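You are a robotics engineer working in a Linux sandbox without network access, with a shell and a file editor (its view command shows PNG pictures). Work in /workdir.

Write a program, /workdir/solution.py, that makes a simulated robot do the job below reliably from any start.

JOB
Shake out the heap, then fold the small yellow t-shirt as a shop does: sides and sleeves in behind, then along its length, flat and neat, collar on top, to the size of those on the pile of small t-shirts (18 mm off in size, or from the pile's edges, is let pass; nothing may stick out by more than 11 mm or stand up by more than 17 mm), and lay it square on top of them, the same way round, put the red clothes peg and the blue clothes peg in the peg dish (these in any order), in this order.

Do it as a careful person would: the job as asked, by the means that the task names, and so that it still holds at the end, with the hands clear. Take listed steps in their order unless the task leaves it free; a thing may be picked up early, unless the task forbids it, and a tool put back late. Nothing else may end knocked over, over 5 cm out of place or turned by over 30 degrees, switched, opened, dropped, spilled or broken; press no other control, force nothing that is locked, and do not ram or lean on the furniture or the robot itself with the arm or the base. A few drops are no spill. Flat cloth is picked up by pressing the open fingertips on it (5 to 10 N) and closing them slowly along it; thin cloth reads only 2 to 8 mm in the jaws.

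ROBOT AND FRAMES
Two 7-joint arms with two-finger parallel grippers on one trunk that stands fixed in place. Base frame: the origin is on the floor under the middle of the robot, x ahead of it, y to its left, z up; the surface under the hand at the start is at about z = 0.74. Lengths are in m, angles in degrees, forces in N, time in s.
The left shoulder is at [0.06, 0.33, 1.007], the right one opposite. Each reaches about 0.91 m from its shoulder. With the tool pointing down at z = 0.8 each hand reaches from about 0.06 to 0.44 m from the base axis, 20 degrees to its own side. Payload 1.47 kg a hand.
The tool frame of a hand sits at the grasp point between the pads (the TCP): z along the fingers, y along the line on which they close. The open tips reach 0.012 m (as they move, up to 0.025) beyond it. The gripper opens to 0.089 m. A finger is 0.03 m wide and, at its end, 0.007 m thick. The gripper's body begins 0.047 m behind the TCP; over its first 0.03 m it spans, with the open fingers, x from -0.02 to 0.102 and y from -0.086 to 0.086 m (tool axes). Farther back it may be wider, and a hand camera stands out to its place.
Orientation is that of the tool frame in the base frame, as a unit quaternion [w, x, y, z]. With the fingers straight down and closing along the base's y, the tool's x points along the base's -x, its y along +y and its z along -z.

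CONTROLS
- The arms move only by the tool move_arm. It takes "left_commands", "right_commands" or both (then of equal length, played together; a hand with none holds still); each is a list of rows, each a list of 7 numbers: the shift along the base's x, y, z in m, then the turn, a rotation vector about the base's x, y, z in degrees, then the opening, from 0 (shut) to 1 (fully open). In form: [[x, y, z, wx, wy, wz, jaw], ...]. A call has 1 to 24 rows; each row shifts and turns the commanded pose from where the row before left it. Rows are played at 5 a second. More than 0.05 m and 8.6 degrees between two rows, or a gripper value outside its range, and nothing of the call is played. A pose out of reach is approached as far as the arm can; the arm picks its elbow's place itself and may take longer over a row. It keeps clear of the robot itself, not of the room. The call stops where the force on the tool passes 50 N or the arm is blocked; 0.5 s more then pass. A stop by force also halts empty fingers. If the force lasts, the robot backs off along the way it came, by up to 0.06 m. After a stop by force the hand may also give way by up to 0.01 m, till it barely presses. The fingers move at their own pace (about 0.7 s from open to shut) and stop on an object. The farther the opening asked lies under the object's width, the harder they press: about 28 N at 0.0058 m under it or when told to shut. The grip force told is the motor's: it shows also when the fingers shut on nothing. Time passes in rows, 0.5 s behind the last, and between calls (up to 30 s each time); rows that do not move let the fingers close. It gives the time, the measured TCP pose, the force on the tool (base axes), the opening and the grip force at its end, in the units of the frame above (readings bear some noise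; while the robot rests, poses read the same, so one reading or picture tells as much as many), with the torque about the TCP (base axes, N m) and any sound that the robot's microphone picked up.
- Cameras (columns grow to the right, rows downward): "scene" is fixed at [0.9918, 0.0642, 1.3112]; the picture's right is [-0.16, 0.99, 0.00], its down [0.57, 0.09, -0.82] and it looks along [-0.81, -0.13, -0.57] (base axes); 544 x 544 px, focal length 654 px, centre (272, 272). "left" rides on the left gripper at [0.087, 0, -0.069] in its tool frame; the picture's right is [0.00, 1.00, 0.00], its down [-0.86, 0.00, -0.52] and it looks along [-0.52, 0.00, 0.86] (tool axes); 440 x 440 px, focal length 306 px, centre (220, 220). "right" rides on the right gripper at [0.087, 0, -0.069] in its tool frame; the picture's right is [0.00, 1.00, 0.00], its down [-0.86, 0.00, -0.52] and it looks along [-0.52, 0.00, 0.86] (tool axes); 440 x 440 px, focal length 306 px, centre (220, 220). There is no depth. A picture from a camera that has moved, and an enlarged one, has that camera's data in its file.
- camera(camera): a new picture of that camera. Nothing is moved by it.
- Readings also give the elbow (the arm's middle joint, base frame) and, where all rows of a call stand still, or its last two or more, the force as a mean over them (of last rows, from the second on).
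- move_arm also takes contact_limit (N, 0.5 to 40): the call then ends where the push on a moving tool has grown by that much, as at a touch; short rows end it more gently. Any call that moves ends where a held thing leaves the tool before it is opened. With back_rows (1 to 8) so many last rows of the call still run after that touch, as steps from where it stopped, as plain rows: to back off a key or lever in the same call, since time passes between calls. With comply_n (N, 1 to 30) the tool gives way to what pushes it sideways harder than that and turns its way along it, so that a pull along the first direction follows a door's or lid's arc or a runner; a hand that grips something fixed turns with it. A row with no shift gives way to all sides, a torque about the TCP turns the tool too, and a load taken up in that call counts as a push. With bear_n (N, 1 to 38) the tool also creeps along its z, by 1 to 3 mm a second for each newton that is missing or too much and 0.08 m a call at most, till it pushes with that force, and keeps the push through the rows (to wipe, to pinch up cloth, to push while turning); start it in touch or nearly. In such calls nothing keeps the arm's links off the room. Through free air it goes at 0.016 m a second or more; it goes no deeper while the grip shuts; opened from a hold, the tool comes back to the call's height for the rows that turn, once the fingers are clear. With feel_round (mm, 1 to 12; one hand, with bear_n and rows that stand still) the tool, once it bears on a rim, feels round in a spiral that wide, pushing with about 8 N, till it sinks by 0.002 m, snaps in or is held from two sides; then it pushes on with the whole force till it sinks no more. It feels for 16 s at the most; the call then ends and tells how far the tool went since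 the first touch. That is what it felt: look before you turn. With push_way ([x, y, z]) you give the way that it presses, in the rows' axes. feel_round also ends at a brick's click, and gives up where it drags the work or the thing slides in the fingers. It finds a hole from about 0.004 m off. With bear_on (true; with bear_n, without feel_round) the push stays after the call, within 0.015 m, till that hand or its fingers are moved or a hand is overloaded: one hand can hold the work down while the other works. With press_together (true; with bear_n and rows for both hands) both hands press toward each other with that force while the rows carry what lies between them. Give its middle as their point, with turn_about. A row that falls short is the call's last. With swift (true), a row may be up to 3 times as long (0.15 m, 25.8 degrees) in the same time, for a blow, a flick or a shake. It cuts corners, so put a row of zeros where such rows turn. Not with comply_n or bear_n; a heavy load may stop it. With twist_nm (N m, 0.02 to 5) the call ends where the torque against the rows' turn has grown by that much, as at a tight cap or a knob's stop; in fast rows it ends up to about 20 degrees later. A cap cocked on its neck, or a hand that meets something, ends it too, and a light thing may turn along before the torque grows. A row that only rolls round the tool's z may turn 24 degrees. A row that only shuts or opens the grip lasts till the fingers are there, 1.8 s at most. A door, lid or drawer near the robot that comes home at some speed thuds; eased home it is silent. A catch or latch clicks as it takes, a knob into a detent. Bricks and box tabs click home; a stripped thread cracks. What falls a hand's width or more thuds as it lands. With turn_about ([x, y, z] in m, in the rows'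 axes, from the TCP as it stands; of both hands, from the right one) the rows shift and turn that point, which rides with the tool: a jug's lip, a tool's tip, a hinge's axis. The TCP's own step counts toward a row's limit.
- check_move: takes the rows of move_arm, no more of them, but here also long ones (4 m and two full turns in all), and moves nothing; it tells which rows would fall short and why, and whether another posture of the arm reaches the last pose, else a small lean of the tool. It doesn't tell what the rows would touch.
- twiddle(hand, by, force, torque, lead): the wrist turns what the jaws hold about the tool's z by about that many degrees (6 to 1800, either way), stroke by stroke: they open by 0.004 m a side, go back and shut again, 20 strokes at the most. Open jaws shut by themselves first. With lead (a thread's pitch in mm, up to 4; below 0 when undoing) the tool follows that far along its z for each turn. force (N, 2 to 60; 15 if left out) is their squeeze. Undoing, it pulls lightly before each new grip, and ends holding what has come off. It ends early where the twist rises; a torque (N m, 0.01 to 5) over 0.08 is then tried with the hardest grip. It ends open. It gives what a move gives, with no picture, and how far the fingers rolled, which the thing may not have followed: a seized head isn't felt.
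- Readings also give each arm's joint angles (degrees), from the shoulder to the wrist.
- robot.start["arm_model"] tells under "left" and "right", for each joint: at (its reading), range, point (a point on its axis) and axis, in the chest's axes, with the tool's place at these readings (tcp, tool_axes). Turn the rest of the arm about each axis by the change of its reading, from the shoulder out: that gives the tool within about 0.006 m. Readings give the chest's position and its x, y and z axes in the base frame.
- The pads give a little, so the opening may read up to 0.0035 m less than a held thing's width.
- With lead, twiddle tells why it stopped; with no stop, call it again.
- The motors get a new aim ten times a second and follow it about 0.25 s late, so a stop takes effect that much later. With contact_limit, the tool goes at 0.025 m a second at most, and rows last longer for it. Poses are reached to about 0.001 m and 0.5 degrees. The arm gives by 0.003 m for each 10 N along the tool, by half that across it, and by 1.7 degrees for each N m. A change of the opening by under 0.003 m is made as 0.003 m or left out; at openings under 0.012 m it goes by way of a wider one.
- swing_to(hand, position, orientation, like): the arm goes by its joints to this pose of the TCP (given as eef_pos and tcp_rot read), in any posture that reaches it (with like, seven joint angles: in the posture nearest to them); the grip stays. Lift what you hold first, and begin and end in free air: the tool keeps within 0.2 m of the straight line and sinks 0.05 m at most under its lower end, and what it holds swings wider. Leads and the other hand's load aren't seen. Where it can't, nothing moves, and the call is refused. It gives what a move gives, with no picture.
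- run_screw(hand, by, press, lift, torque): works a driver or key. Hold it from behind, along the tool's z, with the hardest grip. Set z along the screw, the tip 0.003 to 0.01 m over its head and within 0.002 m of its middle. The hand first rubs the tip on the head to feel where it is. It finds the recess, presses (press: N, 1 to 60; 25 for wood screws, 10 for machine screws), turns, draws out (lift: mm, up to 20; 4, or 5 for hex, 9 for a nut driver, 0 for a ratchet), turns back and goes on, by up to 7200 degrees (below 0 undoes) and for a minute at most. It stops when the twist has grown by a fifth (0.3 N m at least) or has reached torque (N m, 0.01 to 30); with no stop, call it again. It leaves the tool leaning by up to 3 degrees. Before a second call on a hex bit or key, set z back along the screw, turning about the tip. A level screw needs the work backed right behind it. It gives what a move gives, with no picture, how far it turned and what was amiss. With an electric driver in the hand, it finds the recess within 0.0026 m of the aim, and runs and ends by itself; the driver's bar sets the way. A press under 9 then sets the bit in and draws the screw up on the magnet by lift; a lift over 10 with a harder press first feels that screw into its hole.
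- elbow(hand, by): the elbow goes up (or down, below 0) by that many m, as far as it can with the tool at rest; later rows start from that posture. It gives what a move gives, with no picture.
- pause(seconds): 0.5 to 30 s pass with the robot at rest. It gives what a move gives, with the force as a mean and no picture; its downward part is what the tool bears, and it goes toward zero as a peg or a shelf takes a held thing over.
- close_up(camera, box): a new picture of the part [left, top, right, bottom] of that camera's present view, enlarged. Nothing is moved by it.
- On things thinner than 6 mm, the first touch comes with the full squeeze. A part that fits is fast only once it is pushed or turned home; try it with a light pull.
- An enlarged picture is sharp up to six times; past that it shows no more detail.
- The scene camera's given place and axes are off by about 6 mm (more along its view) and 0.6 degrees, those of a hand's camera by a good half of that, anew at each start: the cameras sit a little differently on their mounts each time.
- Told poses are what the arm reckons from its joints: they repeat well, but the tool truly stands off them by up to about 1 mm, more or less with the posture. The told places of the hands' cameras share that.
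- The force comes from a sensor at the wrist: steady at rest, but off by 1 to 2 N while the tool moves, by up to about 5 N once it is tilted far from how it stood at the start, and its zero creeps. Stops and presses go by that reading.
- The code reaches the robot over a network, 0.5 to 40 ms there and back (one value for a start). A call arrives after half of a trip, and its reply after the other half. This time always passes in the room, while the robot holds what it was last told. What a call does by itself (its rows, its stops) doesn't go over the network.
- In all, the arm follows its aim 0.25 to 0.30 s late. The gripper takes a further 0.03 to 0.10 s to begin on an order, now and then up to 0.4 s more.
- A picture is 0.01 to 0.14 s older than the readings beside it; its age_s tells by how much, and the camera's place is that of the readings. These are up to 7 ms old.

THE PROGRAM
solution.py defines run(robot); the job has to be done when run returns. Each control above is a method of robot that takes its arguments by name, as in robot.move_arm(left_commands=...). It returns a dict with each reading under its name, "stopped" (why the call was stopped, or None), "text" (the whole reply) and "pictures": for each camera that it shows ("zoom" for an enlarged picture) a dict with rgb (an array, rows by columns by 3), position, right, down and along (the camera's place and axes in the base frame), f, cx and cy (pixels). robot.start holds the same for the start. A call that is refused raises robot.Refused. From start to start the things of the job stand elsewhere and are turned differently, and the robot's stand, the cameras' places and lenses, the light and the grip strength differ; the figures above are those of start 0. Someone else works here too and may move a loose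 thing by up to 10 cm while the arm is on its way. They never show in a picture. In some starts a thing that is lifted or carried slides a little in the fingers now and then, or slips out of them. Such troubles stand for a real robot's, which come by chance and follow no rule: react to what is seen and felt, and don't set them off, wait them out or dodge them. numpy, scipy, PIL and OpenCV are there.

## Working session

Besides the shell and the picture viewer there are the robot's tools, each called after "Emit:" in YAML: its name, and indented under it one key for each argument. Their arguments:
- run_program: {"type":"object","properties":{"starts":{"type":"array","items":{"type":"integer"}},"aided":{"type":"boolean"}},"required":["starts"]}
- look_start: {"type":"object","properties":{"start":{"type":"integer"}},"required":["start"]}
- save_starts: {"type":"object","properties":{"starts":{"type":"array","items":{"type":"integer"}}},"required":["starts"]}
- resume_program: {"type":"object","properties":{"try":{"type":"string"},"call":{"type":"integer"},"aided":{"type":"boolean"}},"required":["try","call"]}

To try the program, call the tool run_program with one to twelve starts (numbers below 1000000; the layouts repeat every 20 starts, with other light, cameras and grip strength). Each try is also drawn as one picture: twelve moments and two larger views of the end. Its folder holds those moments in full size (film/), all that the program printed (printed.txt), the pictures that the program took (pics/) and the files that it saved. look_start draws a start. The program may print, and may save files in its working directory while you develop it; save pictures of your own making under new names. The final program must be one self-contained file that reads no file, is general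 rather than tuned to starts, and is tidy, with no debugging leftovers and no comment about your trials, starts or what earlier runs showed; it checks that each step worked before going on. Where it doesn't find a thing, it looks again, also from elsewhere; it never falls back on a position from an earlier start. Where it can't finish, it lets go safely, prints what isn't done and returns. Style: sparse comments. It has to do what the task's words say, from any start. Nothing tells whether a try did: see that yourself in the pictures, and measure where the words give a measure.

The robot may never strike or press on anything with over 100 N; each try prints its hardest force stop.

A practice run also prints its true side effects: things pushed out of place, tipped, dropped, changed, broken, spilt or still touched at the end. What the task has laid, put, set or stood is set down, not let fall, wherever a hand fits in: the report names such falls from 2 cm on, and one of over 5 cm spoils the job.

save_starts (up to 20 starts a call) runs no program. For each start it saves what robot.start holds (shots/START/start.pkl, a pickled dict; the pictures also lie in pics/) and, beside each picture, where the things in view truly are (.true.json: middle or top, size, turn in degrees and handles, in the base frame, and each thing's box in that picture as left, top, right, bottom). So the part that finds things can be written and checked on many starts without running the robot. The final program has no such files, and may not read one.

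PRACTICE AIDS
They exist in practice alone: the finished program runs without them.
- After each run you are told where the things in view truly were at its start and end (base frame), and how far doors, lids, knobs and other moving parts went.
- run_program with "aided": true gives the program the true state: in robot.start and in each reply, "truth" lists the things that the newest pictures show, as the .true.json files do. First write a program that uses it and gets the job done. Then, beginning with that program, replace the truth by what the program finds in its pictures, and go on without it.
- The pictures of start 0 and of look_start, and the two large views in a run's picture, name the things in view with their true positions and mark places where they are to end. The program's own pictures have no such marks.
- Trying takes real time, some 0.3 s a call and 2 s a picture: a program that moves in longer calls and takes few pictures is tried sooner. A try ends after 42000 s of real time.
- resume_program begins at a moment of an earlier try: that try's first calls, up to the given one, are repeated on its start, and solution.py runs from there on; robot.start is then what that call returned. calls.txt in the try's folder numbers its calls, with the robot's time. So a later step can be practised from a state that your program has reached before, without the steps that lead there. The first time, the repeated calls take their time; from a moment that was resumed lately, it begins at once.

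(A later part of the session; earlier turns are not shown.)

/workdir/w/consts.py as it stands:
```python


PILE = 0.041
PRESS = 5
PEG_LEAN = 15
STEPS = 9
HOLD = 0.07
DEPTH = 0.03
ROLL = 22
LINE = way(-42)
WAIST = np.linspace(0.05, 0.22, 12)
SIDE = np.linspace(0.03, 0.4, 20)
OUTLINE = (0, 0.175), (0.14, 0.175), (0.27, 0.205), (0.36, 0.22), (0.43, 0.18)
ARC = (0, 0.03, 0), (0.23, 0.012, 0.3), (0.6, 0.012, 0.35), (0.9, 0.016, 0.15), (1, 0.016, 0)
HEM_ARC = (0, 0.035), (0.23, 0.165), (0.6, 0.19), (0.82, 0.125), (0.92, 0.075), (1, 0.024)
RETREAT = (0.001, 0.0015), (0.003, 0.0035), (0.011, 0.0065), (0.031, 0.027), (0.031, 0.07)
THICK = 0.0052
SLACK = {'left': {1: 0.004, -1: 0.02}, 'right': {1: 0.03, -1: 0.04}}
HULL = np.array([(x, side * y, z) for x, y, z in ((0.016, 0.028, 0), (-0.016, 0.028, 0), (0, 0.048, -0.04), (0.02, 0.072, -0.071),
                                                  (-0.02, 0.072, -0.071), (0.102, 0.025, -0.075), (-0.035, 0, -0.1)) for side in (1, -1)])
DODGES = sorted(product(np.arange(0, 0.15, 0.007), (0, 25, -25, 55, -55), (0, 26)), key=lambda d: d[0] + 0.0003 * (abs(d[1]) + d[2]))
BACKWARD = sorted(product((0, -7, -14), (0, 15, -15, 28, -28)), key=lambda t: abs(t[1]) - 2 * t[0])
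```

Emit:
run_program:
  starts: [500,501,502,503,505,509,510,513,514,516,517,519]
  aided: true

```text
start 500: the program ran to its end; ended at 198 s after 112 calls; force stops 0; side effects: boat tee on the floor; picture: runs/023_start500/film.png
truly, at the start (base frame, m): small yellow t-shirt middle [0.487, -0.196, 0.776], its own corners (two of the hem, then the upper outer ends) [[0.404, -0.187, 0.742], [0.495, -0.17, 0.742], [0.505, -0.298, 0.741], [0.43, -0.123, 0.741]], the middle of its top edge [0.583, -0.26, 0.742], 17% lying open; red clothes peg middle [0.326, 0.133, 0.745], turned -81.0 degrees; peg dish top [0.506, 0.143, 0.744], turned -83.0 degrees; blue clothes peg middle [0.399, 0.149, 0.745], turned -88.0 degrees; peg dish middle [0.506, 0.143, 0.754], turned -83.0 degrees; small linen hamper middle [0.757, 0.176, 0.785], turned -62.0 degrees
truly, at the end (base frame, m): small yellow t-shirt middle [0.21, -1.036, 0.018], its own corners (two of the hem, then the upper outer ends) [[0.283, -0.858, 0.004], [0.215, -1.029, 0.005], [0.135, -1.118, 0.024], [0.311, -0.995, 0.001]], the middle of its top edge [0.149, -0.999, 0.013], 28% lying open; red clothes peg middle [0.326, 0.133, 0.745], turned -81.0 degrees; peg dish top [0.506, 0.143, 0.744], turned -83.0 degrees; blue clothes peg middle [0.399, 0.149, 0.745], turned -88.0 degrees; small folded green t-shirt middle [0.533, -0.531, 0.771], turned -87.0 degrees; small folded blue t-shirt middle [0.536, -0.532, 0.75], turned -89.0 degrees; peg dish middle [0.506, 0.143, 0.754], turned -83.0 degrees; small linen hamper middle [0.757, 0.176, 0.785], turned -62.0 degrees; red patch lead middle [0.606, -0.75, 0.743]
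Done.

start 501: the program ran to its end; ended at 208 s after 115 calls; force stops 0; side effects: boat tee on the floor; picture: runs/023_start501/film.png
truly, at the start (base frame, m): small yellow t-shirt middle [0.543, -0.314, 0.776], its own corners (two of the hem, then the upper outer ends) [[0.626, -0.323, 0.742], [0.534, -0.34, 0.742], [0.525, -0.213, 0.741], [0.6, -0.388, 0.741]], the middle of its top edge [0.447, -0.251, 0.742], 17% lying open; red clothes peg middle [0.386, 0.056, 0.745], turned -100.0 degrees; peg dish top [0.534, 0.08, 0.744], turned 175.0 degrees; blue clothes peg middle [0.436, 0.038, 0.745], turned -97.0 degrees; peg dish middle [0.534, 0.08, 0.754], turned 175.0 degrees; small folded green t-shirt middle [0.543, -0.671, 0.771], turned -97.0 degrees; small folded blue t-shirt middle [0.54, -0.686, 0.75], turned -100.0 degrees
truly, at the end (base frame, m): small yellow t-shirt middle [0.152, -1.03, 0.023], its own corners (two of the hem, then the upper outer ends) [[0.218, -0.903, 0.002], [0.173, -1.024, 0.016], [0.083, -1.121, 0.004], [0.129, -1.053, 0.001]], the middle of its top edge [0.068, -0.962, 0.005], 25% lying open; red clothes peg middle [0.386, 0.056, 0.745], turned -100.0 degrees; peg dish top [0.534, 0.08, 0.744], turned 175.0 degrees; blue clothes peg middle [0.436, 0.038, 0.745], turned -97.0 degrees; small folded green t-shirt middle [0.549, -0.664, 0.771], turned -97.0 degrees; small folded blue t-shirt middle [0.541, -0.673, 0.75], turned -99.0 degrees; peg dish middle [0.534, 0.08, 0.754], turned 175.0 degrees; small linen hamper middle [0.748, 0.118, 0.785], turned -59.0 degrees; red patch lead middle [0.661, -0.789, 0.743]; red patch plug middle [0.763, -0.729, 0.747], turned -69.0 degrees
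Done.

start 502: the program ran to its end; ended at 205 s after 119 calls; force stops 0; side effects: boat tee on the floor; picture: runs/023_start502/film.png
truly, at the start (base frame, m): small yellow t-shirt middle [0.437, -0.296, 0.776], its own corners (two of the hem, then the upper outer ends) [[0.354, -0.287, 0.742], [0.445, -0.27, 0.742], [0.455, -0.397, 0.741], [0.38, -0.222, 0.741]], the middle of its top edge [0.533, -0.36, 0.742], 17% lying open; red clothes peg middle [0.264, 0.023, 0.745], turned -83.0 degrees; peg dish top [0.474, 0.031, 0.744], turned -93.0 degrees; blue clothes peg middle [0.327, 0.051, 0.745], turned -86.0 degrees; peg dish middle [0.474, 0.031, 0.754], turned -93.0 degrees; small linen hamper middle [0.699, 0.077, 0.785], turned -84.0 degrees; small folded green t-shirt middle [0.421, -0.639, 0.771], turned -100.0 degrees; small folded blue t-shirt middle [0.418, -0.653, 0.75], turned -102.0 degrees
truly, at the end (base frame, m): red clothes peg middle [0.264, 0.023, 0.745], turned -83.0 degrees; peg dish top [0.474, 0.031, 0.744], turned -93.0 degrees; blue clothes peg middle [0.327, 0.051, 0.745], turned -86.0 degrees; small folded green t-shirt middle [0.412, -0.624, 0.771], turned -104.0 degrees; small folded blue t-shirt middle [0.409, -0.632, 0.75], turned -105.0 degrees; small linen hamper middle [0.699, 0.077, 0.785], turned -84.0 degrees; peg dish middle [0.474, 0.031, 0.754], turned -93.0 degrees
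Done.

start 503: the program ran to its end; ended at 205 s after 116 calls; force stops 0; side effects: boat tee on the floor; picture: runs/023_start503/film.png
truly, at the start (base frame, m): small yellow t-shirt middle [0.593, -0.314, 0.776], its own corners (two of the hem, then the upper outer ends) [[0.676, -0.323, 0.742], [0.584, -0.34, 0.742], [0.575, -0.213, 0.741], [0.65, -0.388, 0.741]], the middle of its top edge [0.497, -0.251, 0.742], 17% lying open; red clothes peg middle [0.408, 0.014, 0.745], turned -105.0 degrees; peg dish top [0.625, 0.014, 0.744], turned -65.0 degrees; blue clothes peg middle [0.489, 0.016, 0.745], turned -105.0 degrees; peg dish middle [0.625, 0.014, 0.754], turned -65.0 degrees
truly, at the end (base frame, m): small yellow t-shirt middle [0.172, -0.954, 0.02], its own corners (two of the hem, then the upper outer ends) [[0.299, -0.798, 0.005], [0.205, -0.91, 0.016], [0.071, -1.146, 0.001], [0.215, -0.91, 0.001]], the middle of its top edge [0.069, -0.967, 0.002], 27% lying open; red clothes peg middle [0.408, 0.014, 0.745], turned -105.0 degrees; peg dish top [0.625, 0.014, 0.744], turned -65.0 degrees; blue clothes peg middle [0.489, 0.016, 0.745], turned -105.0 degrees; small folded green t-shirt middle [0.614, -0.65, 0.771], turned -87.0 degrees; small folded blue t-shirt middle [0.615, -0.652, 0.75], turned -88.0 degrees; peg dish middle [0.625, 0.014, 0.754], turned -65.0 degrees; small linen hamper middle [0.836, 0.108, 0.785], turned -98.0 degrees; red patch lead middle [0.706, -0.85, 0.743]
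Done.

start 505: the program ran to its end; ended at 197 s after 103 calls; force stops 0; side effects: boat tee on the floor; picture: runs/023_start505/film.png
truly, at the start (base frame, m): small yellow t-shirt middle [0.643, -0.314, 0.776], its own corners (two of the hem, then the upper outer ends) [[0.726, -0.323, 0.742], [0.634, -0.34, 0.742], [0.625, -0.213, 0.741], [0.7, -0.388, 0.741]], the middle of its top edge [0.547, -0.251, 0.742], 17% lying open; red clothes peg middle [0.467, 0.004, 0.745], turned -74.0 degrees; peg dish top [0.692, 0.014, 0.744], turned 162.0 degrees; blue clothes peg middle [0.521, 0.035, 0.745], turned -94.0 degrees
truly, at the end (base frame, m): small yellow t-shirt middle [0.126, -1.158, 0.025], its own corners (two of the hem, then the upper outer ends) [[0.13, -1.146, 0.002], [0.169, -1.224, 0.013], [0.033, -1.116, 0.013], [0.104, -1.18, 0.001]], the middle of its top edge [0.018, -1.126, 0.002], 20% lying open; red clothes peg middle [0.467, 0.004, 0.745], turned -74.0 degrees; peg dish top [0.692, 0.014, 0.744], turned 162.0 degrees; blue clothes peg middle [0.521, 0.035, 0.745], turned -94.0 degrees; small folded green t-shirt middle [0.609, -0.645, 0.771], turned -85.0 degrees; small folded blue t-shirt middle [0.611, -0.646, 0.75], turned -86.0 degrees; peg dish middle [0.692, 0.014, 0.754], turned 162.0 degrees
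Done.

start 509: the program ran to its end; ended at 198 s after 104 calls; force stops 0; side effects: boat tee on the floor; picture: runs/023_start509/film.png
truly, at the start (base frame, m): small yellow t-shirt middle [0.637, -0.296, 0.776], its own corners (two of the hem, then the upper outer ends) [[0.554, -0.287, 0.742], [0.645, -0.27, 0.742], [0.655, -0.398, 0.741], [0.58, -0.223, 0.741]], the middle of its top edge [0.733, -0.36, 0.742], 17% lying open; red clothes peg middle [0.481, 0.034, 0.745], turned -93.0 degrees; peg dish top [0.643, 0.001, 0.744], turned -5.0 degrees; blue clothes peg middle [0.536, 0.026, 0.745], turned -95.0 degrees; peg dish middle [0.643, 0.001, 0.754], turned -5.0 degrees
truly, at the end (base frame, m): small yellow t-shirt middle [0.139, -1.108, 0.028], its own corners (two of the hem, then the upper outer ends) [[0.202, -1.013, 0.002], [0.108, -1.101, 0.012], [0.189, -1.056, 0.026], [0.174, -1.151, 0.006]], the middle of its top edge [0.067, -1.011, 0.014], 17% lying open; red clothes peg middle [0.481, 0.034, 0.745], turned -93.0 degrees; peg dish top [0.643, 0.001, 0.744], turned -5.0 degrees; blue clothes peg middle [0.536, 0.026, 0.745], turned -95.0 degrees; small folded green t-shirt middle [0.613, -0.635, 0.771], turned -77.0 degrees; small folded blue t-shirt middle [0.616, -0.633, 0.75], turned -79.0 degrees; peg dish middle [0.643, 0.001, 0.754], turned -5.0 degrees; small linen hamper middle [0.891, 0.096, 0.785], turned -99.0 degrees
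Done.

start 510: the program ran to its end; ended at 185 s after 102 calls; force stops 0; side effects: boat tee on the floor; picture: runs/023_start510/film.png
truly, at the start (base frame, m): small yellow t-shirt middle [0.543, -0.214, 0.776], its own corners (two of the hem, then the upper outer ends) [[0.626, -0.223, 0.742], [0.534, -0.24, 0.742], [0.525, -0.113, 0.741], [0.6, -0.288, 0.741]], the middle of its top edge [0.447, -0.151, 0.742], 17% lying open; red clothes peg middle [0.36, 0.113, 0.745], turned -95.0 degrees; peg dish top [0.534, 0.117, 0.744], turned -103.0 degrees; blue clothes peg middle [0.426, 0.128, 0.745], turned -95.0 degrees; peg dish middle [0.534, 0.117, 0.754], turned -103.0 degrees
truly, at the end (base frame, m): small yellow t-shirt middle [0.156, -0.963, 0.017], its own corners (two of the hem, then the upper outer ends) [[0.195, -0.787, 0.002], [0.133, -0.901, 0.036], [0.069, -1.131, 0.001], [0.117, -0.906, 0.002]], the middle of its top edge [0.032, -0.921, 0.002], 33% lying open; red clothes peg middle [0.36, 0.113, 0.745], turned -95.0 degrees; peg dish top [0.534, 0.117, 0.744], turned -103.0 degrees; blue clothes peg middle [0.426, 0.128, 0.745], turned -95.0 degrees; small folded green t-shirt middle [0.504, -0.549, 0.771], turned -79.0 degrees; small folded blue t-shirt middle [0.506, -0.547, 0.75], turned -81.0 degrees; peg dish middle [0.534, 0.117, 0.754], turned -103.0 degrees; small linen hamper middle [0.762, 0.213, 0.785], turned -115.0 degrees
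Done.

start 513: the program ran to its end; ended at 195 s after 109 calls; force stops 0; side effects: boat tee on the floor; picture: runs/023_start513/film.png
truly, at the start (base frame, m): small yellow t-shirt middle [0.443, -0.314, 0.776], its own corners (two of the hem, then the upper outer ends) [[0.526, -0.323, 0.742], [0.435, -0.34, 0.742], [0.425, -0.213, 0.741], [0.5, -0.388, 0.741]], the middle of its top edge [0.347, -0.25, 0.742], 17% lying open; red clothes peg middle [0.258, 0.057, 0.745], turned -111.0 degrees; peg dish top [0.445, 0.044, 0.744], turned -105.0 degrees; blue clothes peg middle [0.352, 0.038, 0.745], turned -92.0 degrees; peg dish middle [0.445, 0.044, 0.754], turned -105.0 degrees; small linen hamper middle [0.696, 0.065, 0.785], turned -77.0 degrees; small folded green t-shirt middle [0.406, -0.664, 0.771], turned -85.0 degrees; small folded blue t-shirt middle [0.408, -0.669, 0.75], turned -88.0 degrees
truly, at the end (base frame, m): red clothes peg middle [0.258, 0.057, 0.745], turned -111.0 degrees; peg dish top [0.445, 0.044, 0.744], turned -105.0 degrees; blue clothes peg middle [0.352, 0.038, 0.745], turned -92.0 degrees; small folded green t-shirt middle [0.395, -0.656, 0.771], turned -89.0 degrees; small folded blue t-shirt middle [0.393, -0.66, 0.75], turned -90.0 degrees; small linen hamper middle [0.696, 0.065, 0.785], turned -77.0 degrees; peg dish middle [0.445, 0.044, 0.754], turned -105.0 degrees
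Done.

start 514: the program ran to its end; ended at 214 s after 116 calls; force stops 0; side effects: boat tee on the floor; picture: runs/023_start514/film.png
truly, at the start (base frame, m): small yellow t-shirt middle [0.493, -0.214, 0.776], its own corners (two of the hem, then the upper outer ends) [[0.576, -0.223, 0.742], [0.485, -0.24, 0.742], [0.475, -0.113, 0.741], [0.55, -0.288, 0.741]], the middle of its top edge [0.397, -0.15, 0.742], 17% lying open; red clothes peg middle [0.326, 0.117, 0.745], turned -76.0 degrees; peg dish top [0.461, 0.207, 0.744], turned 91.0 degrees; blue clothes peg middle [0.373, 0.154, 0.745], turned -88.0 degrees; peg dish middle [0.461, 0.207, 0.754], turned 91.0 degrees
truly, at the end (base frame, m): small yellow t-shirt middle [0.158, -0.981, 0.018], its own corners (two of the hem, then the upper outer ends) [[0.103, -0.812, 0.002], [0.133, -0.911, 0.044], [0.087, -1.17, 0.001], [0.138, -0.891, 0.001]], the middle of its top edge [0.081, -0.99, 0.001], 30% lying open; red clothes peg middle [0.326, 0.117, 0.745], turned -76.0 degrees; peg dish top [0.461, 0.207, 0.744], turned 91.0 degrees; blue clothes peg middle [0.373, 0.154, 0.745], turned -88.0 degrees; small folded green t-shirt middle [0.464, -0.526, 0.771], turned -104.0 degrees; small folded blue t-shirt middle [0.461, -0.534, 0.75], turned -106.0 degrees; peg dish middle [0.461, 0.207, 0.754], turned 91.0 degrees; small linen hamper middle [0.745, 0.188, 0.785], turned -117.0 degrees
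Done.

start 516: the program ran to its end; ended at 194 s after 104 calls; force stops 0; side effects: boat tee on the floor; picture: runs/023_start516/film.png
truly, at the start (base frame, m): small yellow t-shirt middle [0.637, -0.296, 0.776], its own corners (two of the hem, then the upper outer ends) [[0.554, -0.287, 0.742], [0.645, -0.27, 0.742], [0.655, -0.398, 0.741], [0.58, -0.223, 0.741]], the middle of its top edge [0.733, -0.36, 0.742], 17% lying open; red clothes peg middle [0.485, 0.01, 0.745], turned -85.0 degrees; peg dish top [0.631, 0.036, 0.744], turned -64.0 degrees; blue clothes peg middle [0.522, 0.041, 0.745], turned -90.0 degrees; peg dish middle [0.631, 0.036, 0.754], turned -64.0 degrees
truly, at the end (base frame, m): small yellow t-shirt middle [0.233, -1.1, 0.017], its own corners (two of the hem, then the upper outer ends) [[0.026, -1.11, 0.002], [0.197, -1.056, 0.023], [0.413, -1.181, 0.013], [0.181, -1.042, 0.003]], the middle of its top edge [0.319, -0.996, 0.003], 32% lying open; red clothes peg middle [0.485, 0.01, 0.745], turned -85.0 degrees; peg dish top [0.631, 0.036, 0.744], turned -64.0 degrees; blue clothes peg middle [0.522, 0.041, 0.745], turned -90.0 degrees; small folded green t-shirt middle [0.671, -0.652, 0.771], turned -105.0 degrees; small folded blue t-shirt middle [0.673, -0.661, 0.75], turned -106.0 degrees; peg dish middle [0.631, 0.036, 0.754], turned -64.0 degrees; red patch lead middle [0.756, -0.848, 0.743]; small linen hamper middle [0.859, 0.067, 0.785], turned -94.0 degrees
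Done.

start 517: the program ran to its end; ended at 257 s after 149 calls; force stops 1, the hardest at 50 N; side effects: boat tee on the floor; picture: runs/023_start517/film.png
truly, at the start (base frame, m): small yellow t-shirt middle [0.437, -0.196, 0.776], its own corners (two of the hem, then the upper outer ends) [[0.354, -0.187, 0.742], [0.445, -0.17, 0.742], [0.455, -0.298, 0.741], [0.38, -0.123, 0.741]], the middle of its top edge [0.533, -0.26, 0.742], 17% lying open; red clothes peg middle [0.286, 0.111, 0.745], turned -90.0 degrees; peg dish top [0.486, 0.14, 0.744], turned -115.0 degrees; blue clothes peg middle [0.32, 0.121, 0.745], turned -93.0 degrees; peg dish middle [0.486, 0.14, 0.754], turned -115.0 degrees; small linen hamper middle [0.701, 0.149, 0.785], turned -71.0 degrees
truly, at the end (base frame, m): red clothes peg middle [0.286, 0.111, 0.745], turned -90.0 degrees; peg dish top [0.486, 0.14, 0.744], turned -115.0 degrees; blue clothes peg middle [0.32, 0.121, 0.745], turned -93.0 degrees; small folded green t-shirt middle [0.48, -0.556, 0.771], turned -99.0 degrees; peg dish middle [0.486, 0.14, 0.754], turned -115.0 degrees; small linen hamper middle [0.701, 0.149, 0.785], turned -71.0 degrees; red patch lead middle [0.56, -0.697, 0.743]; red patch plug middle [0.651, -0.615, 0.747], turned -53.0 degrees; red patch plug middle [0.679, -0.717, 0.747], turned -91.0 degrees
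Done.

start 519: the program ran to its end; ended at 199 s after 111 calls; force stops 0; side effects: boat tee on the floor; picture: runs/023_start519/film.png
truly, at the start (base frame, m): small yellow t-shirt middle [0.487, -0.246, 0.776], its own corners (two of the hem, then the upper outer ends) [[0.404, -0.237, 0.742], [0.495, -0.22, 0.742], [0.505, -0.348, 0.741], [0.43, -0.173, 0.741]], the middle of its top edge [0.583, -0.31, 0.742], 17% lying open; red clothes peg middle [0.308, 0.094, 0.745], turned -56.0 degrees; peg dish top [0.501, 0.051, 0.744], turned -75.0 degrees; blue clothes peg middle [0.39, 0.061, 0.745], turned -95.0 degrees; peg dish middle [0.501, 0.051, 0.754], turned -75.0 degrees
truly, at the end (base frame, m): small yellow t-shirt middle [0.201, -1.138, 0.022], its own corners (two of the hem, then the upper outer ends) [[0.289, -1.193, 0.002], [0.184, -1.188, 0.028], [0.256, -1.022, 0.002], [0.191, -1.187, 0.007]], the middle of its top edge [0.293, -1.074, 0.005], 22% lying open; red clothes peg middle [0.308, 0.094, 0.745], turned -56.0 degrees; peg dish top [0.501, 0.051, 0.744], turned -75.0 degrees; blue clothes peg middle [0.39, 0.061, 0.745], turned -95.0 degrees; small folded green t-shirt middle [0.45, -0.626, 0.771], turned -81.0 degrees; small folded blue t-shirt middle [0.452, -0.624, 0.75], turned -82.0 degrees; small linen hamper middle [0.726, 0.11, 0.785], turned -118.0 degrees; peg dish middle [0.501, 0.051, 0.754], turned -75.0 degrees; red patch lead middle [0.606, -0.8, 0.743]
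Done.
```

```bash
cd /workdir; cat w/ev.py; python3 w/ev.py $(ls runs | grep ^023) | cut -c1-330 | head -120
```

```text
import sys,re
for d in sys.argv[1:]:
    print('==',d); L=open(f'/workdir/runs/{d}/log.txt').read().split('\n'); last=''
    for l in L:
        if l.startswith('#'): last=l; shown=False
        elif l.startswith('     >'):
            if 'do_pegs.park' in last or re.search(r'\] (park|let_go)',last): continue
            if not shown: print(re.sub(r' F\[[^]]*\]| w0\.\d+|do_shirt\.|/\d+','',last)[:190]); shown=True
            print('     ',l[7:].replace('out of reach, approached as far as the arm can','OOR')[:200])
== 023_start500
#22 [36.5s] survey.home.park.travel.raise_elbow r:[ 0.422 -0.26   1.26 ] J[  2 -39   8 114  -1  72  10]
      right hand OOR: row 1
#58 [103.2s] short_shirt.stack.push_pile.find_pile.find.peek.travel.raise_elbow r:[ 0.417 -0.45   1.073] J[-18 -43  -5 147  11  47 -28]
      right hand OOR: row 1
#86 [156.9s] restore_pile.push_pile.travel.raise_elbow r:[ 0.397 -0.325  0.858] J[ -7 -17  16 155 -17  41  97]
      right hand OOR: row 1
#91 [165.9s] restore_pile.push_pile.find_pile.packet.find.peek.travel.raise_elbow r:[ 0.448 -0.527  1.088] J[-18 -30 -14 135  12  47 -37]
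      right hand OOR: row 1
#98 [177.8s] restore_pile.push_pile.find_pile.packet.find.peek.travel.raise_elbow r:[ 0.479 -0.533  1.089] J[ 124   24 -159  129   34   52  -52]
      right hand OOR: row 1
#101 [180.9s] restore_pile.push_pile.travel.raise_elbow r:[ 0.527 -0.375  0.859] J[ 63  17 -65 129  -2  41  84]
      right hand OOR: row 1
#106 [191.1s] restore_pile.push_pile.find_pile.packet.find.peek.travel.raise_elbow r:[ 0.479 -0.535  1.089] J[ -6 -24 -22 130   8  46 -33]
      right hand OOR: row 1
== 023_start501
#23 [38.4s] short_shirt.fold_length.pinch.travel.raise_elbow r:[ 0.366 -0.303  0.836] J[-26 -22  31 160  24  40  79]
      right hand OOR: row 1
#50 [91.0s] short_shirt.stack.turn_round.packet.find.peek.travel.raise_elbow r:[ 0.506 -0.149  1.048] J[ 54 -20 -25 132 -35  43  49]
      right hand OOR: row 1
#57 [104.7s] short_shirt.stack.push_pile.find_pile.find.peek.travel.raise_elbow r:[ 0.429 -0.458  1.073] J[-25 -39   0 145  17  47 -34]
      right hand OOR: row 1
#60 [108.1s] short_shirt.stack.packet.find.peek.travel.raise_elbow r:[ 0.506 -0.152  1.048] J[ -7 -23  30 135  -2  36  25]
      right hand OOR: row 1
#71 [131.6s] short_shirt.stack.misfit.packet.find.peek.travel.raise_elbow r:[ 0.434 -0.455  1.089] J[ -4 -41 -16 142  -1  48 -18]
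      right hand OOR: row 1
== 023_start502
#12 [16.8s] survey.survey.find_pile.find.peek.travel.raise_elbow r:[ 0.362 -0.621  1.075] J[-41 -28 -12 134  23  56 -63]
      right hand OOR: row 1
#15 [22.0s] survey.survey.home.park.travel.raise_elbow r:[ 0.42  -0.302  1.259] J[-13 -41  10 116   9  72  -4]
      right hand OOR: row 1
#27 [44.3s] short_shirt.fold_length.pinch.travel.raise_elbow r:[ 0.362 -0.33   0.836] J[-38 -25  39 160  28  43  74]
      right hand OOR: row 1
#30 [51.1s] short_shirt.fold_length.hem_over.carry l:[ 0.246 -0.164  0.798] J[ 47  20  22 132  20  11 -50] r:[ 0.235 -0.314  0.798] J[ 42 -92 -75 181 -73  88 140]
      right hand OOR: row 4 (row 4: joint 4 at its end (1 is at the shoulder); short by 0.006 m and 0.0 degrees)
#36 [64.3s] short_shirt.fold_length.home.park.travel.raise_elbow r:[ 0.422 -0.3    1.261] J[ 36 -42 -14 114 -22  76  22]
      right hand OOR: row 1
#41 [69.4s] short_shirt.stack.find_pile.find.peek.travel.raise_elbow r:[ 0.36  -0.634  1.072] J[-32 -27 -21 132  19  54 -61]
      right hand OOR: row 1
#58 [102.1s] short_shirt.stack.push_pile.travel.raise_elbow r:[ 0.41  -0.779  0.855] J[-30  28 -26 102  14  54  39]
      right hand OOR: row 1
#63 [111.3s] short_shirt.stack.push_pile.find_pile.find.peek.travel.raise_elbow r:[ 0.354 -0.48   1.072] J[-24 -52 -10 150  10  55 -36]
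      right hand OOR: row 1
#76 [139.8s] short_shirt.stack.misfit.packet.find.peek.travel.raise_elbow r:[ 0.352 -0.477  1.089] J[-25 -53  -9 148  11  58 -35]
      right hand OOR: row 1
#86 [155.8s] restore_pile.push_pile.travel.raise_elbow r:[ 0.391 -0.339  0.858] J[-29 -23  37 158  -3  38  81]
      right hand OOR: row 1
#93 [168.0s] restore_pile.push_pile.travel.raise_elbow r:[ 0.39  -0.435  0.859] J[-46 -16  36 151 -10  43 101]
      right hand OOR: row 1
#98 [176.8s] restore_pile.push_pile.find_pile.packet.find.peek.travel.raise_elbow r:[ 0.36  -0.634  1.088] J[-33 -27 -20 130  19  57 -61]
      right hand OOR: row 1
#101 [180.0s] restore_pile.push_pile.travel.raise_elbow r:[ 0.391 -0.461  0.859] J[-62 -18  49 150  -4  42  93]
      right hand OOR: row 1
#116 [203.8s] peek.travel.raise_elbow r:[ 0.334 -0.678  1.037] J[-36 -21 -25 132  24  52 -72]
      right hand OOR: row 1
== 023_start503
#25 [42.3s] short_shirt.fold_length.pinch.travel.raise_elbow r:[ 0.364 -0.311  0.837] J[-25 -22  29 160  22  41  82]
      right hand OOR: row 1
#34 [63.8s] short_shirt.fold_length.home.park.travel.raise_elbow r:[ 0.422 -0.278  1.261] J[ 29 -40  -8 114 -17  74  20]
      right hand OOR: row 1
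#41 [72.3s] short_shirt.stack.turn_round.slide.slide.travel.raise_elbow r:[ 0.615 -0.326  0.836] J[ 154  -28 -151  106  -17   50   75]
      right hand OOR: row 1
#60 [112.0s] short_shirt.stack.push_pile.find_pile.find.peek.travel.raise_elbow r:[ 0.443 -0.453  1.073] J[ 136   38 -164  142   32   51  -43]
      right hand OOR: row 1
#63 [115.9s] short_shirt.stack.packet.find.peek.travel.raise_elbow r:[ 0.536 -0.172  1.048] J[ 174   17 -154  131   -6   35   25]
      right hand OOR: row 1
#68 [126.4s] short_shirt.stack.lay_on_pile.carry l:[ 0.583 -0.093  0.985] J[ -2  38  51  82 -17  56 -34] r:[ 0.596 -0.243  0.954] J[ 176  -64 -124   32  136  -96  -77]
      right hand OOR: row 9 (row 9: joint 1, 6 at its end (1 is at the shoulder); short by 0.034 m and 0.0 degrees)
#69 [127.2s] short_shirt.stack.lay_on_pile.carry l:[ 0.591 -0.091  1.004] J[  0  38  50  77 -17  59 -35] r:[ 0.596 -0.243  0.956] J[ 175  -62 -124   35  137  -94  -76]
      right hand OOR: row 1 (row 1: joint 1, 6 at its end (1 is at the shoulder); short by 0.031 m and 0.0 degrees)
#70 [127.9s] short_shirt.stack.lay_on_pile.carry l:[ 0.596 -0.09   1.017] J[  0  39  50  74 -17  62 -36] r:[ 0.596 -0.243  0.958] J[ 176  -62 -124   33  136  -95  -77]
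      right hand OOR: row 1 (row 1: joint 1, 6 at its end (1 is at the shoulder); short by 0.031 m and 0.0 degrees)
#72 [133.7s] short_shirt.stack.lay_on_pile.carry l:[ 0.536 -0.333  0.837] J[ 38  64  28  59 -35  29   9] r:[ 0.597 -0.475  0.858] J[ 153  -74 -119   30  125  -92 -120]
      right hand OOR: row 11 (row 11: joint 6 at its end (1 is at the shoulder); short by 0.023 m and 0.0 degrees)
#73 [134.6s] short_shirt.stack.lay_on_pile.carry l:[ 0.54  -0.329  0.826] J[ 38  65  28  58 -36  29   9] r:[ 0.599 -0.474  0.855] J[ 154  -76 -114   28  120  -93 -120]
      right hand OOR: row 1 (row 1: joint 6 at its end (1 is at the shoulder); short by 0.02 m and 0.0 degrees)
#74 [135.4s] short_shirt.stack.lay_on_pile.carry l:[ 0.543 -0.328  0.822] J[ 38  66  28  58 -36  28   9] r:[ 0.601 -0.471  0.852] J[ 153  -77 -109   30  116  -93 -118]
      right hand OOR: row 1 (row 1: joint 6 at its end (1 is at the shoulder); short by 0.018 m and 1.0 degrees)
#75 [136.6s] short_shirt.stack.lay_on_pile.fake_release.release l:[ 0.553 -0.324  0.828] J[ 37  66  28  57 -35  29   7] r:[ 0.603 -0.47   0.858] J[ 155  -78 -107   26  113  -95 -120]
      right hand OOR: row 3 (row 3: joint 6 at its end (1 is at the shoulder); short by 0.009 m and 0.0 degrees)
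#78 [142.5s] short_shirt.stack.misfit.packet.find.peek.travel.raise_elbow r:[ 0.448 -0.446  1.089] J[  58  -28  -55  109  153  -57 -172]
      right hand OOR: row 1
#86 [156.9s] restore_pile.find_pile.packet.find.peek.travel.raise_elbow r:[ 0.448 -0.445  1.089] J[  56  -27  -54  109  154  -56 -173]
      right hand OOR: row 1
#92 [168.4s] restore_pile.push_pile.find_pile.packet.find.peek.travel r:[ 0.542 -0.627  1.086] J[ -69   70  121   65   95  -94 -175]
      right hand OOR: row 5 (row 5: joint 6, 7 at its end (1 is at the shoulder); short by 0.005 m and 2.0 degrees)
#95 [172.4s] restore_pile.push_pile.travel.raise_elbow r:[ 0.532 -0.474  0.858] J[-14  38   9  84 155 -59 -82]
      right hand OOR: row 1
#99 [180.7s] restore_pile.push_pile.find_pile.packet.find.peek.travel r:[ 0.542 -0.647  1.076] J[ -69   69  116   61   96  -92 -176]
      right hand OOR: row 5 (row 5: joint 7 at its end (1 is at the shoulder); short by 0.017 m and 5.0 degrees)
#100 [181.6s] restore_pile.push_pile.find_pile.packet.find.peek.travel r:[ 0.541 -0.647  1.076] J[ -68   72  121   62   91  -95 -175]
      right hand OOR: row 2 (row 2: joint 6, 7 at its end (1 is at the shoulder); short by 0.01 m and 3.0 degrees)
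#103 [184.7s] restore_pile.push_pile.travel.raise_elbow r:[ 0.431 -0.613  0.859] J[ -94   49   79  108  126  -54 -174]
      right hand OOR: row 1
#107 [192.0s] restore_pile.push_pile.find_pile.packet.find.peek.travel r:[ 0.517 -0.645  1.013] J[ -75   80  120   76   92  -95 -176]
      right hand OOR: row 3 (row 3: joint 6, 7 at its end (1 is at the shoulder); short by 0.046 m and 3.0 degrees)
#108 [192.8s] restore_pile.push_pile.find_pile.packet.find.peek.travel r:[ 0.52  -0.644  1.02 ] J[ -74   78  120   76   92  -94 -175]
      right hand OOR: row 1 (row 1: joint 6, 7 at its end (1 is at the shoulder); short by 0.008 m and 0.0 degrees)
#109 [193.7s] restore_pile.push_pile.find_pile.packet.find.peek.travel.raise_elbow r:[ 0.52  -0.644  1.02 ] J[ -74   78  120   76   92  -94 -175]
      right hand OOR: row 1
== 023_start505
#57 [110.3s] short_shirt.stack.push_pile.find_pile.find.peek.travel.raise_elbow r:[ 0.464 -0.443  1.073] J[-13 -34  -5 142  10  42 -24]
      right hand OOR: row 1
#70 [140.2s] short_shirt.stack.misfit.packet.find.peek.travel.raise_elbow r:[ 0.465 -0.443  1.089] J[-165   39  152  139  -16   46   -4]
      right hand OOR: row 1
#78 [153.9s] restore_pile.find_pile.packet.find.peek.travel.raise_elbow r:[ 0.464 -0.444  1.089] J[-169   38  155  139  -12   45   -7]
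      right hand OOR: row 1
== 023_start509
#51 [95.0s] short_shirt.stack.turn_round.packet.find.peek.travel.raise_elbow r:[ 0.539 -0.178  1.048] J[ 63 -20 -38 129 -37  42  46]
      right hand OOR: row 1
#58 [109.4s] short_shirt.stack.push_pile.find_pile.find.peek.travel.raise_elbow r:[ 0.472 -0.437  1.073] J[  8 -36 -22 141  -9  42  -9]
      right hand OOR: row 1
#71 [138.2s] short_shirt.stack.misfit.packet.find.peek.travel.raise_elbow r:[ 0.469 -0.437  1.089] J[ -4 -34 -12 139   2  44 -16]
      right hand OOR: row 1
#91 [174.8s] restore_pile.push_pile.find_pile.packet.find.peek.travel.raise_elbow r:[ 0.55  -0.643  1.088] J[-120   12   88  106    7   48  -39]
      right hand OOR: row 1
== 023_start510
#23 [39.9s] short_shirt.fold_length.pinch.travel.raise_elbow r:[ 0.37  -0.303  0.837] J[-23 -20  28 159  20  41  79]
      right hand OOR: row 1
#52 [92.8s] short_shirt.stack.push_pile.travel.raise_elbow r:[ 0.552 -0.694  0.856] J[ 124  -36 -156   89  -16   59   49]
```

```bash
cd /workdir; ls; ls w; wc -l w/*.py; cat w/mk.sh
```

```text
pics
runs
shots
solution.py
start0
w
a.png
arms.py
arms_old.py
arms_v1.py
arms_v2.py
b.png
consts.py
dbg.py
dbg_old.py
e1.py
e10.py
e11.py
e12.py
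e2.py
e3.py
e4.py
e5.py
e6.py
e7.py
e8.py
e9.py
ends.py
ev.py
fake.py
feas.py
head.py
head_v2.py
job.py
job_v1.py
job_v2.py
kin.py
last.py
lay.py
lg.py
lib0.py
lib1.py
lib2.py
mall.sh
mk.sh
mock.py
mock2.py
mock3.py
rowsview.py
rv.py
seg0.py
segt.py
sf.py
sheet.py
short.py
st.py
starts0.png
starts1.png
starts2.png
starts3.png
stt.py
t1.py
t_009.png
t_010.png
t_011.png
t_012.png
t_013.png
t_014.png
t_survey.py
tail.py
tri.py
util.py
var.py
vis.py
vis_old.py
vis_v1.py
   171 w/arms.py
   101 w/arms_old.py
   124 w/arms_v1.py
   145 w/arms_v2.py
    22 w/consts.py
    35 w/dbg.py
    28 w/dbg_old.py
    13 w/e1.py
    46 w/e10.py
    46 w/e11.py
    65 w/e12.py
    13 w/e2.py
    55 w/e3.py
   107 w/e4.py
   202 w/e5.py
    54 w/e6.py
    55 w/e7.py
    59 w/e8.py
    54 w/e9.py
    16 w/ends.py
     9 w/ev.py
    59 w/fake.py
    28 w/feas.py
   126 w/head.py
   122 w/head_v2.py
   666 w/job.py
   524 w/job_v1.py
   664 w/job_v2.py
    45 w/kin.py
    18 w/last.py
    12 w/lay.py
     9 w/lg.py
    62 w/lib0.py
    98 w/lib1.py
   129 w/lib2.py
    54 w/mock.py
     8 w/mock2.py
    51 w/mock3.py
    32 w/rowsview.py
    36 w/rv.py
    17 w/seg0.py
    18 w/segt.py
    15 w/sf.py
    14 w/sheet.py
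    10 w/short.py
    33 w/st.py
    16 w/stt.py
    11 w/t1.py
    12 w/t_survey.py
    12 w/tail.py
    19 w/tri.py
    26 w/util.py
     5 w/var.py
   232 w/vis.py
    79 w/vis_old.py
   189 w/vis_v1.py
  4871 total
cd /workdir/w; cat head.py consts.py dbg.py vis.py arms.py job.py ${1:-tail.py} > ../solution.py
```

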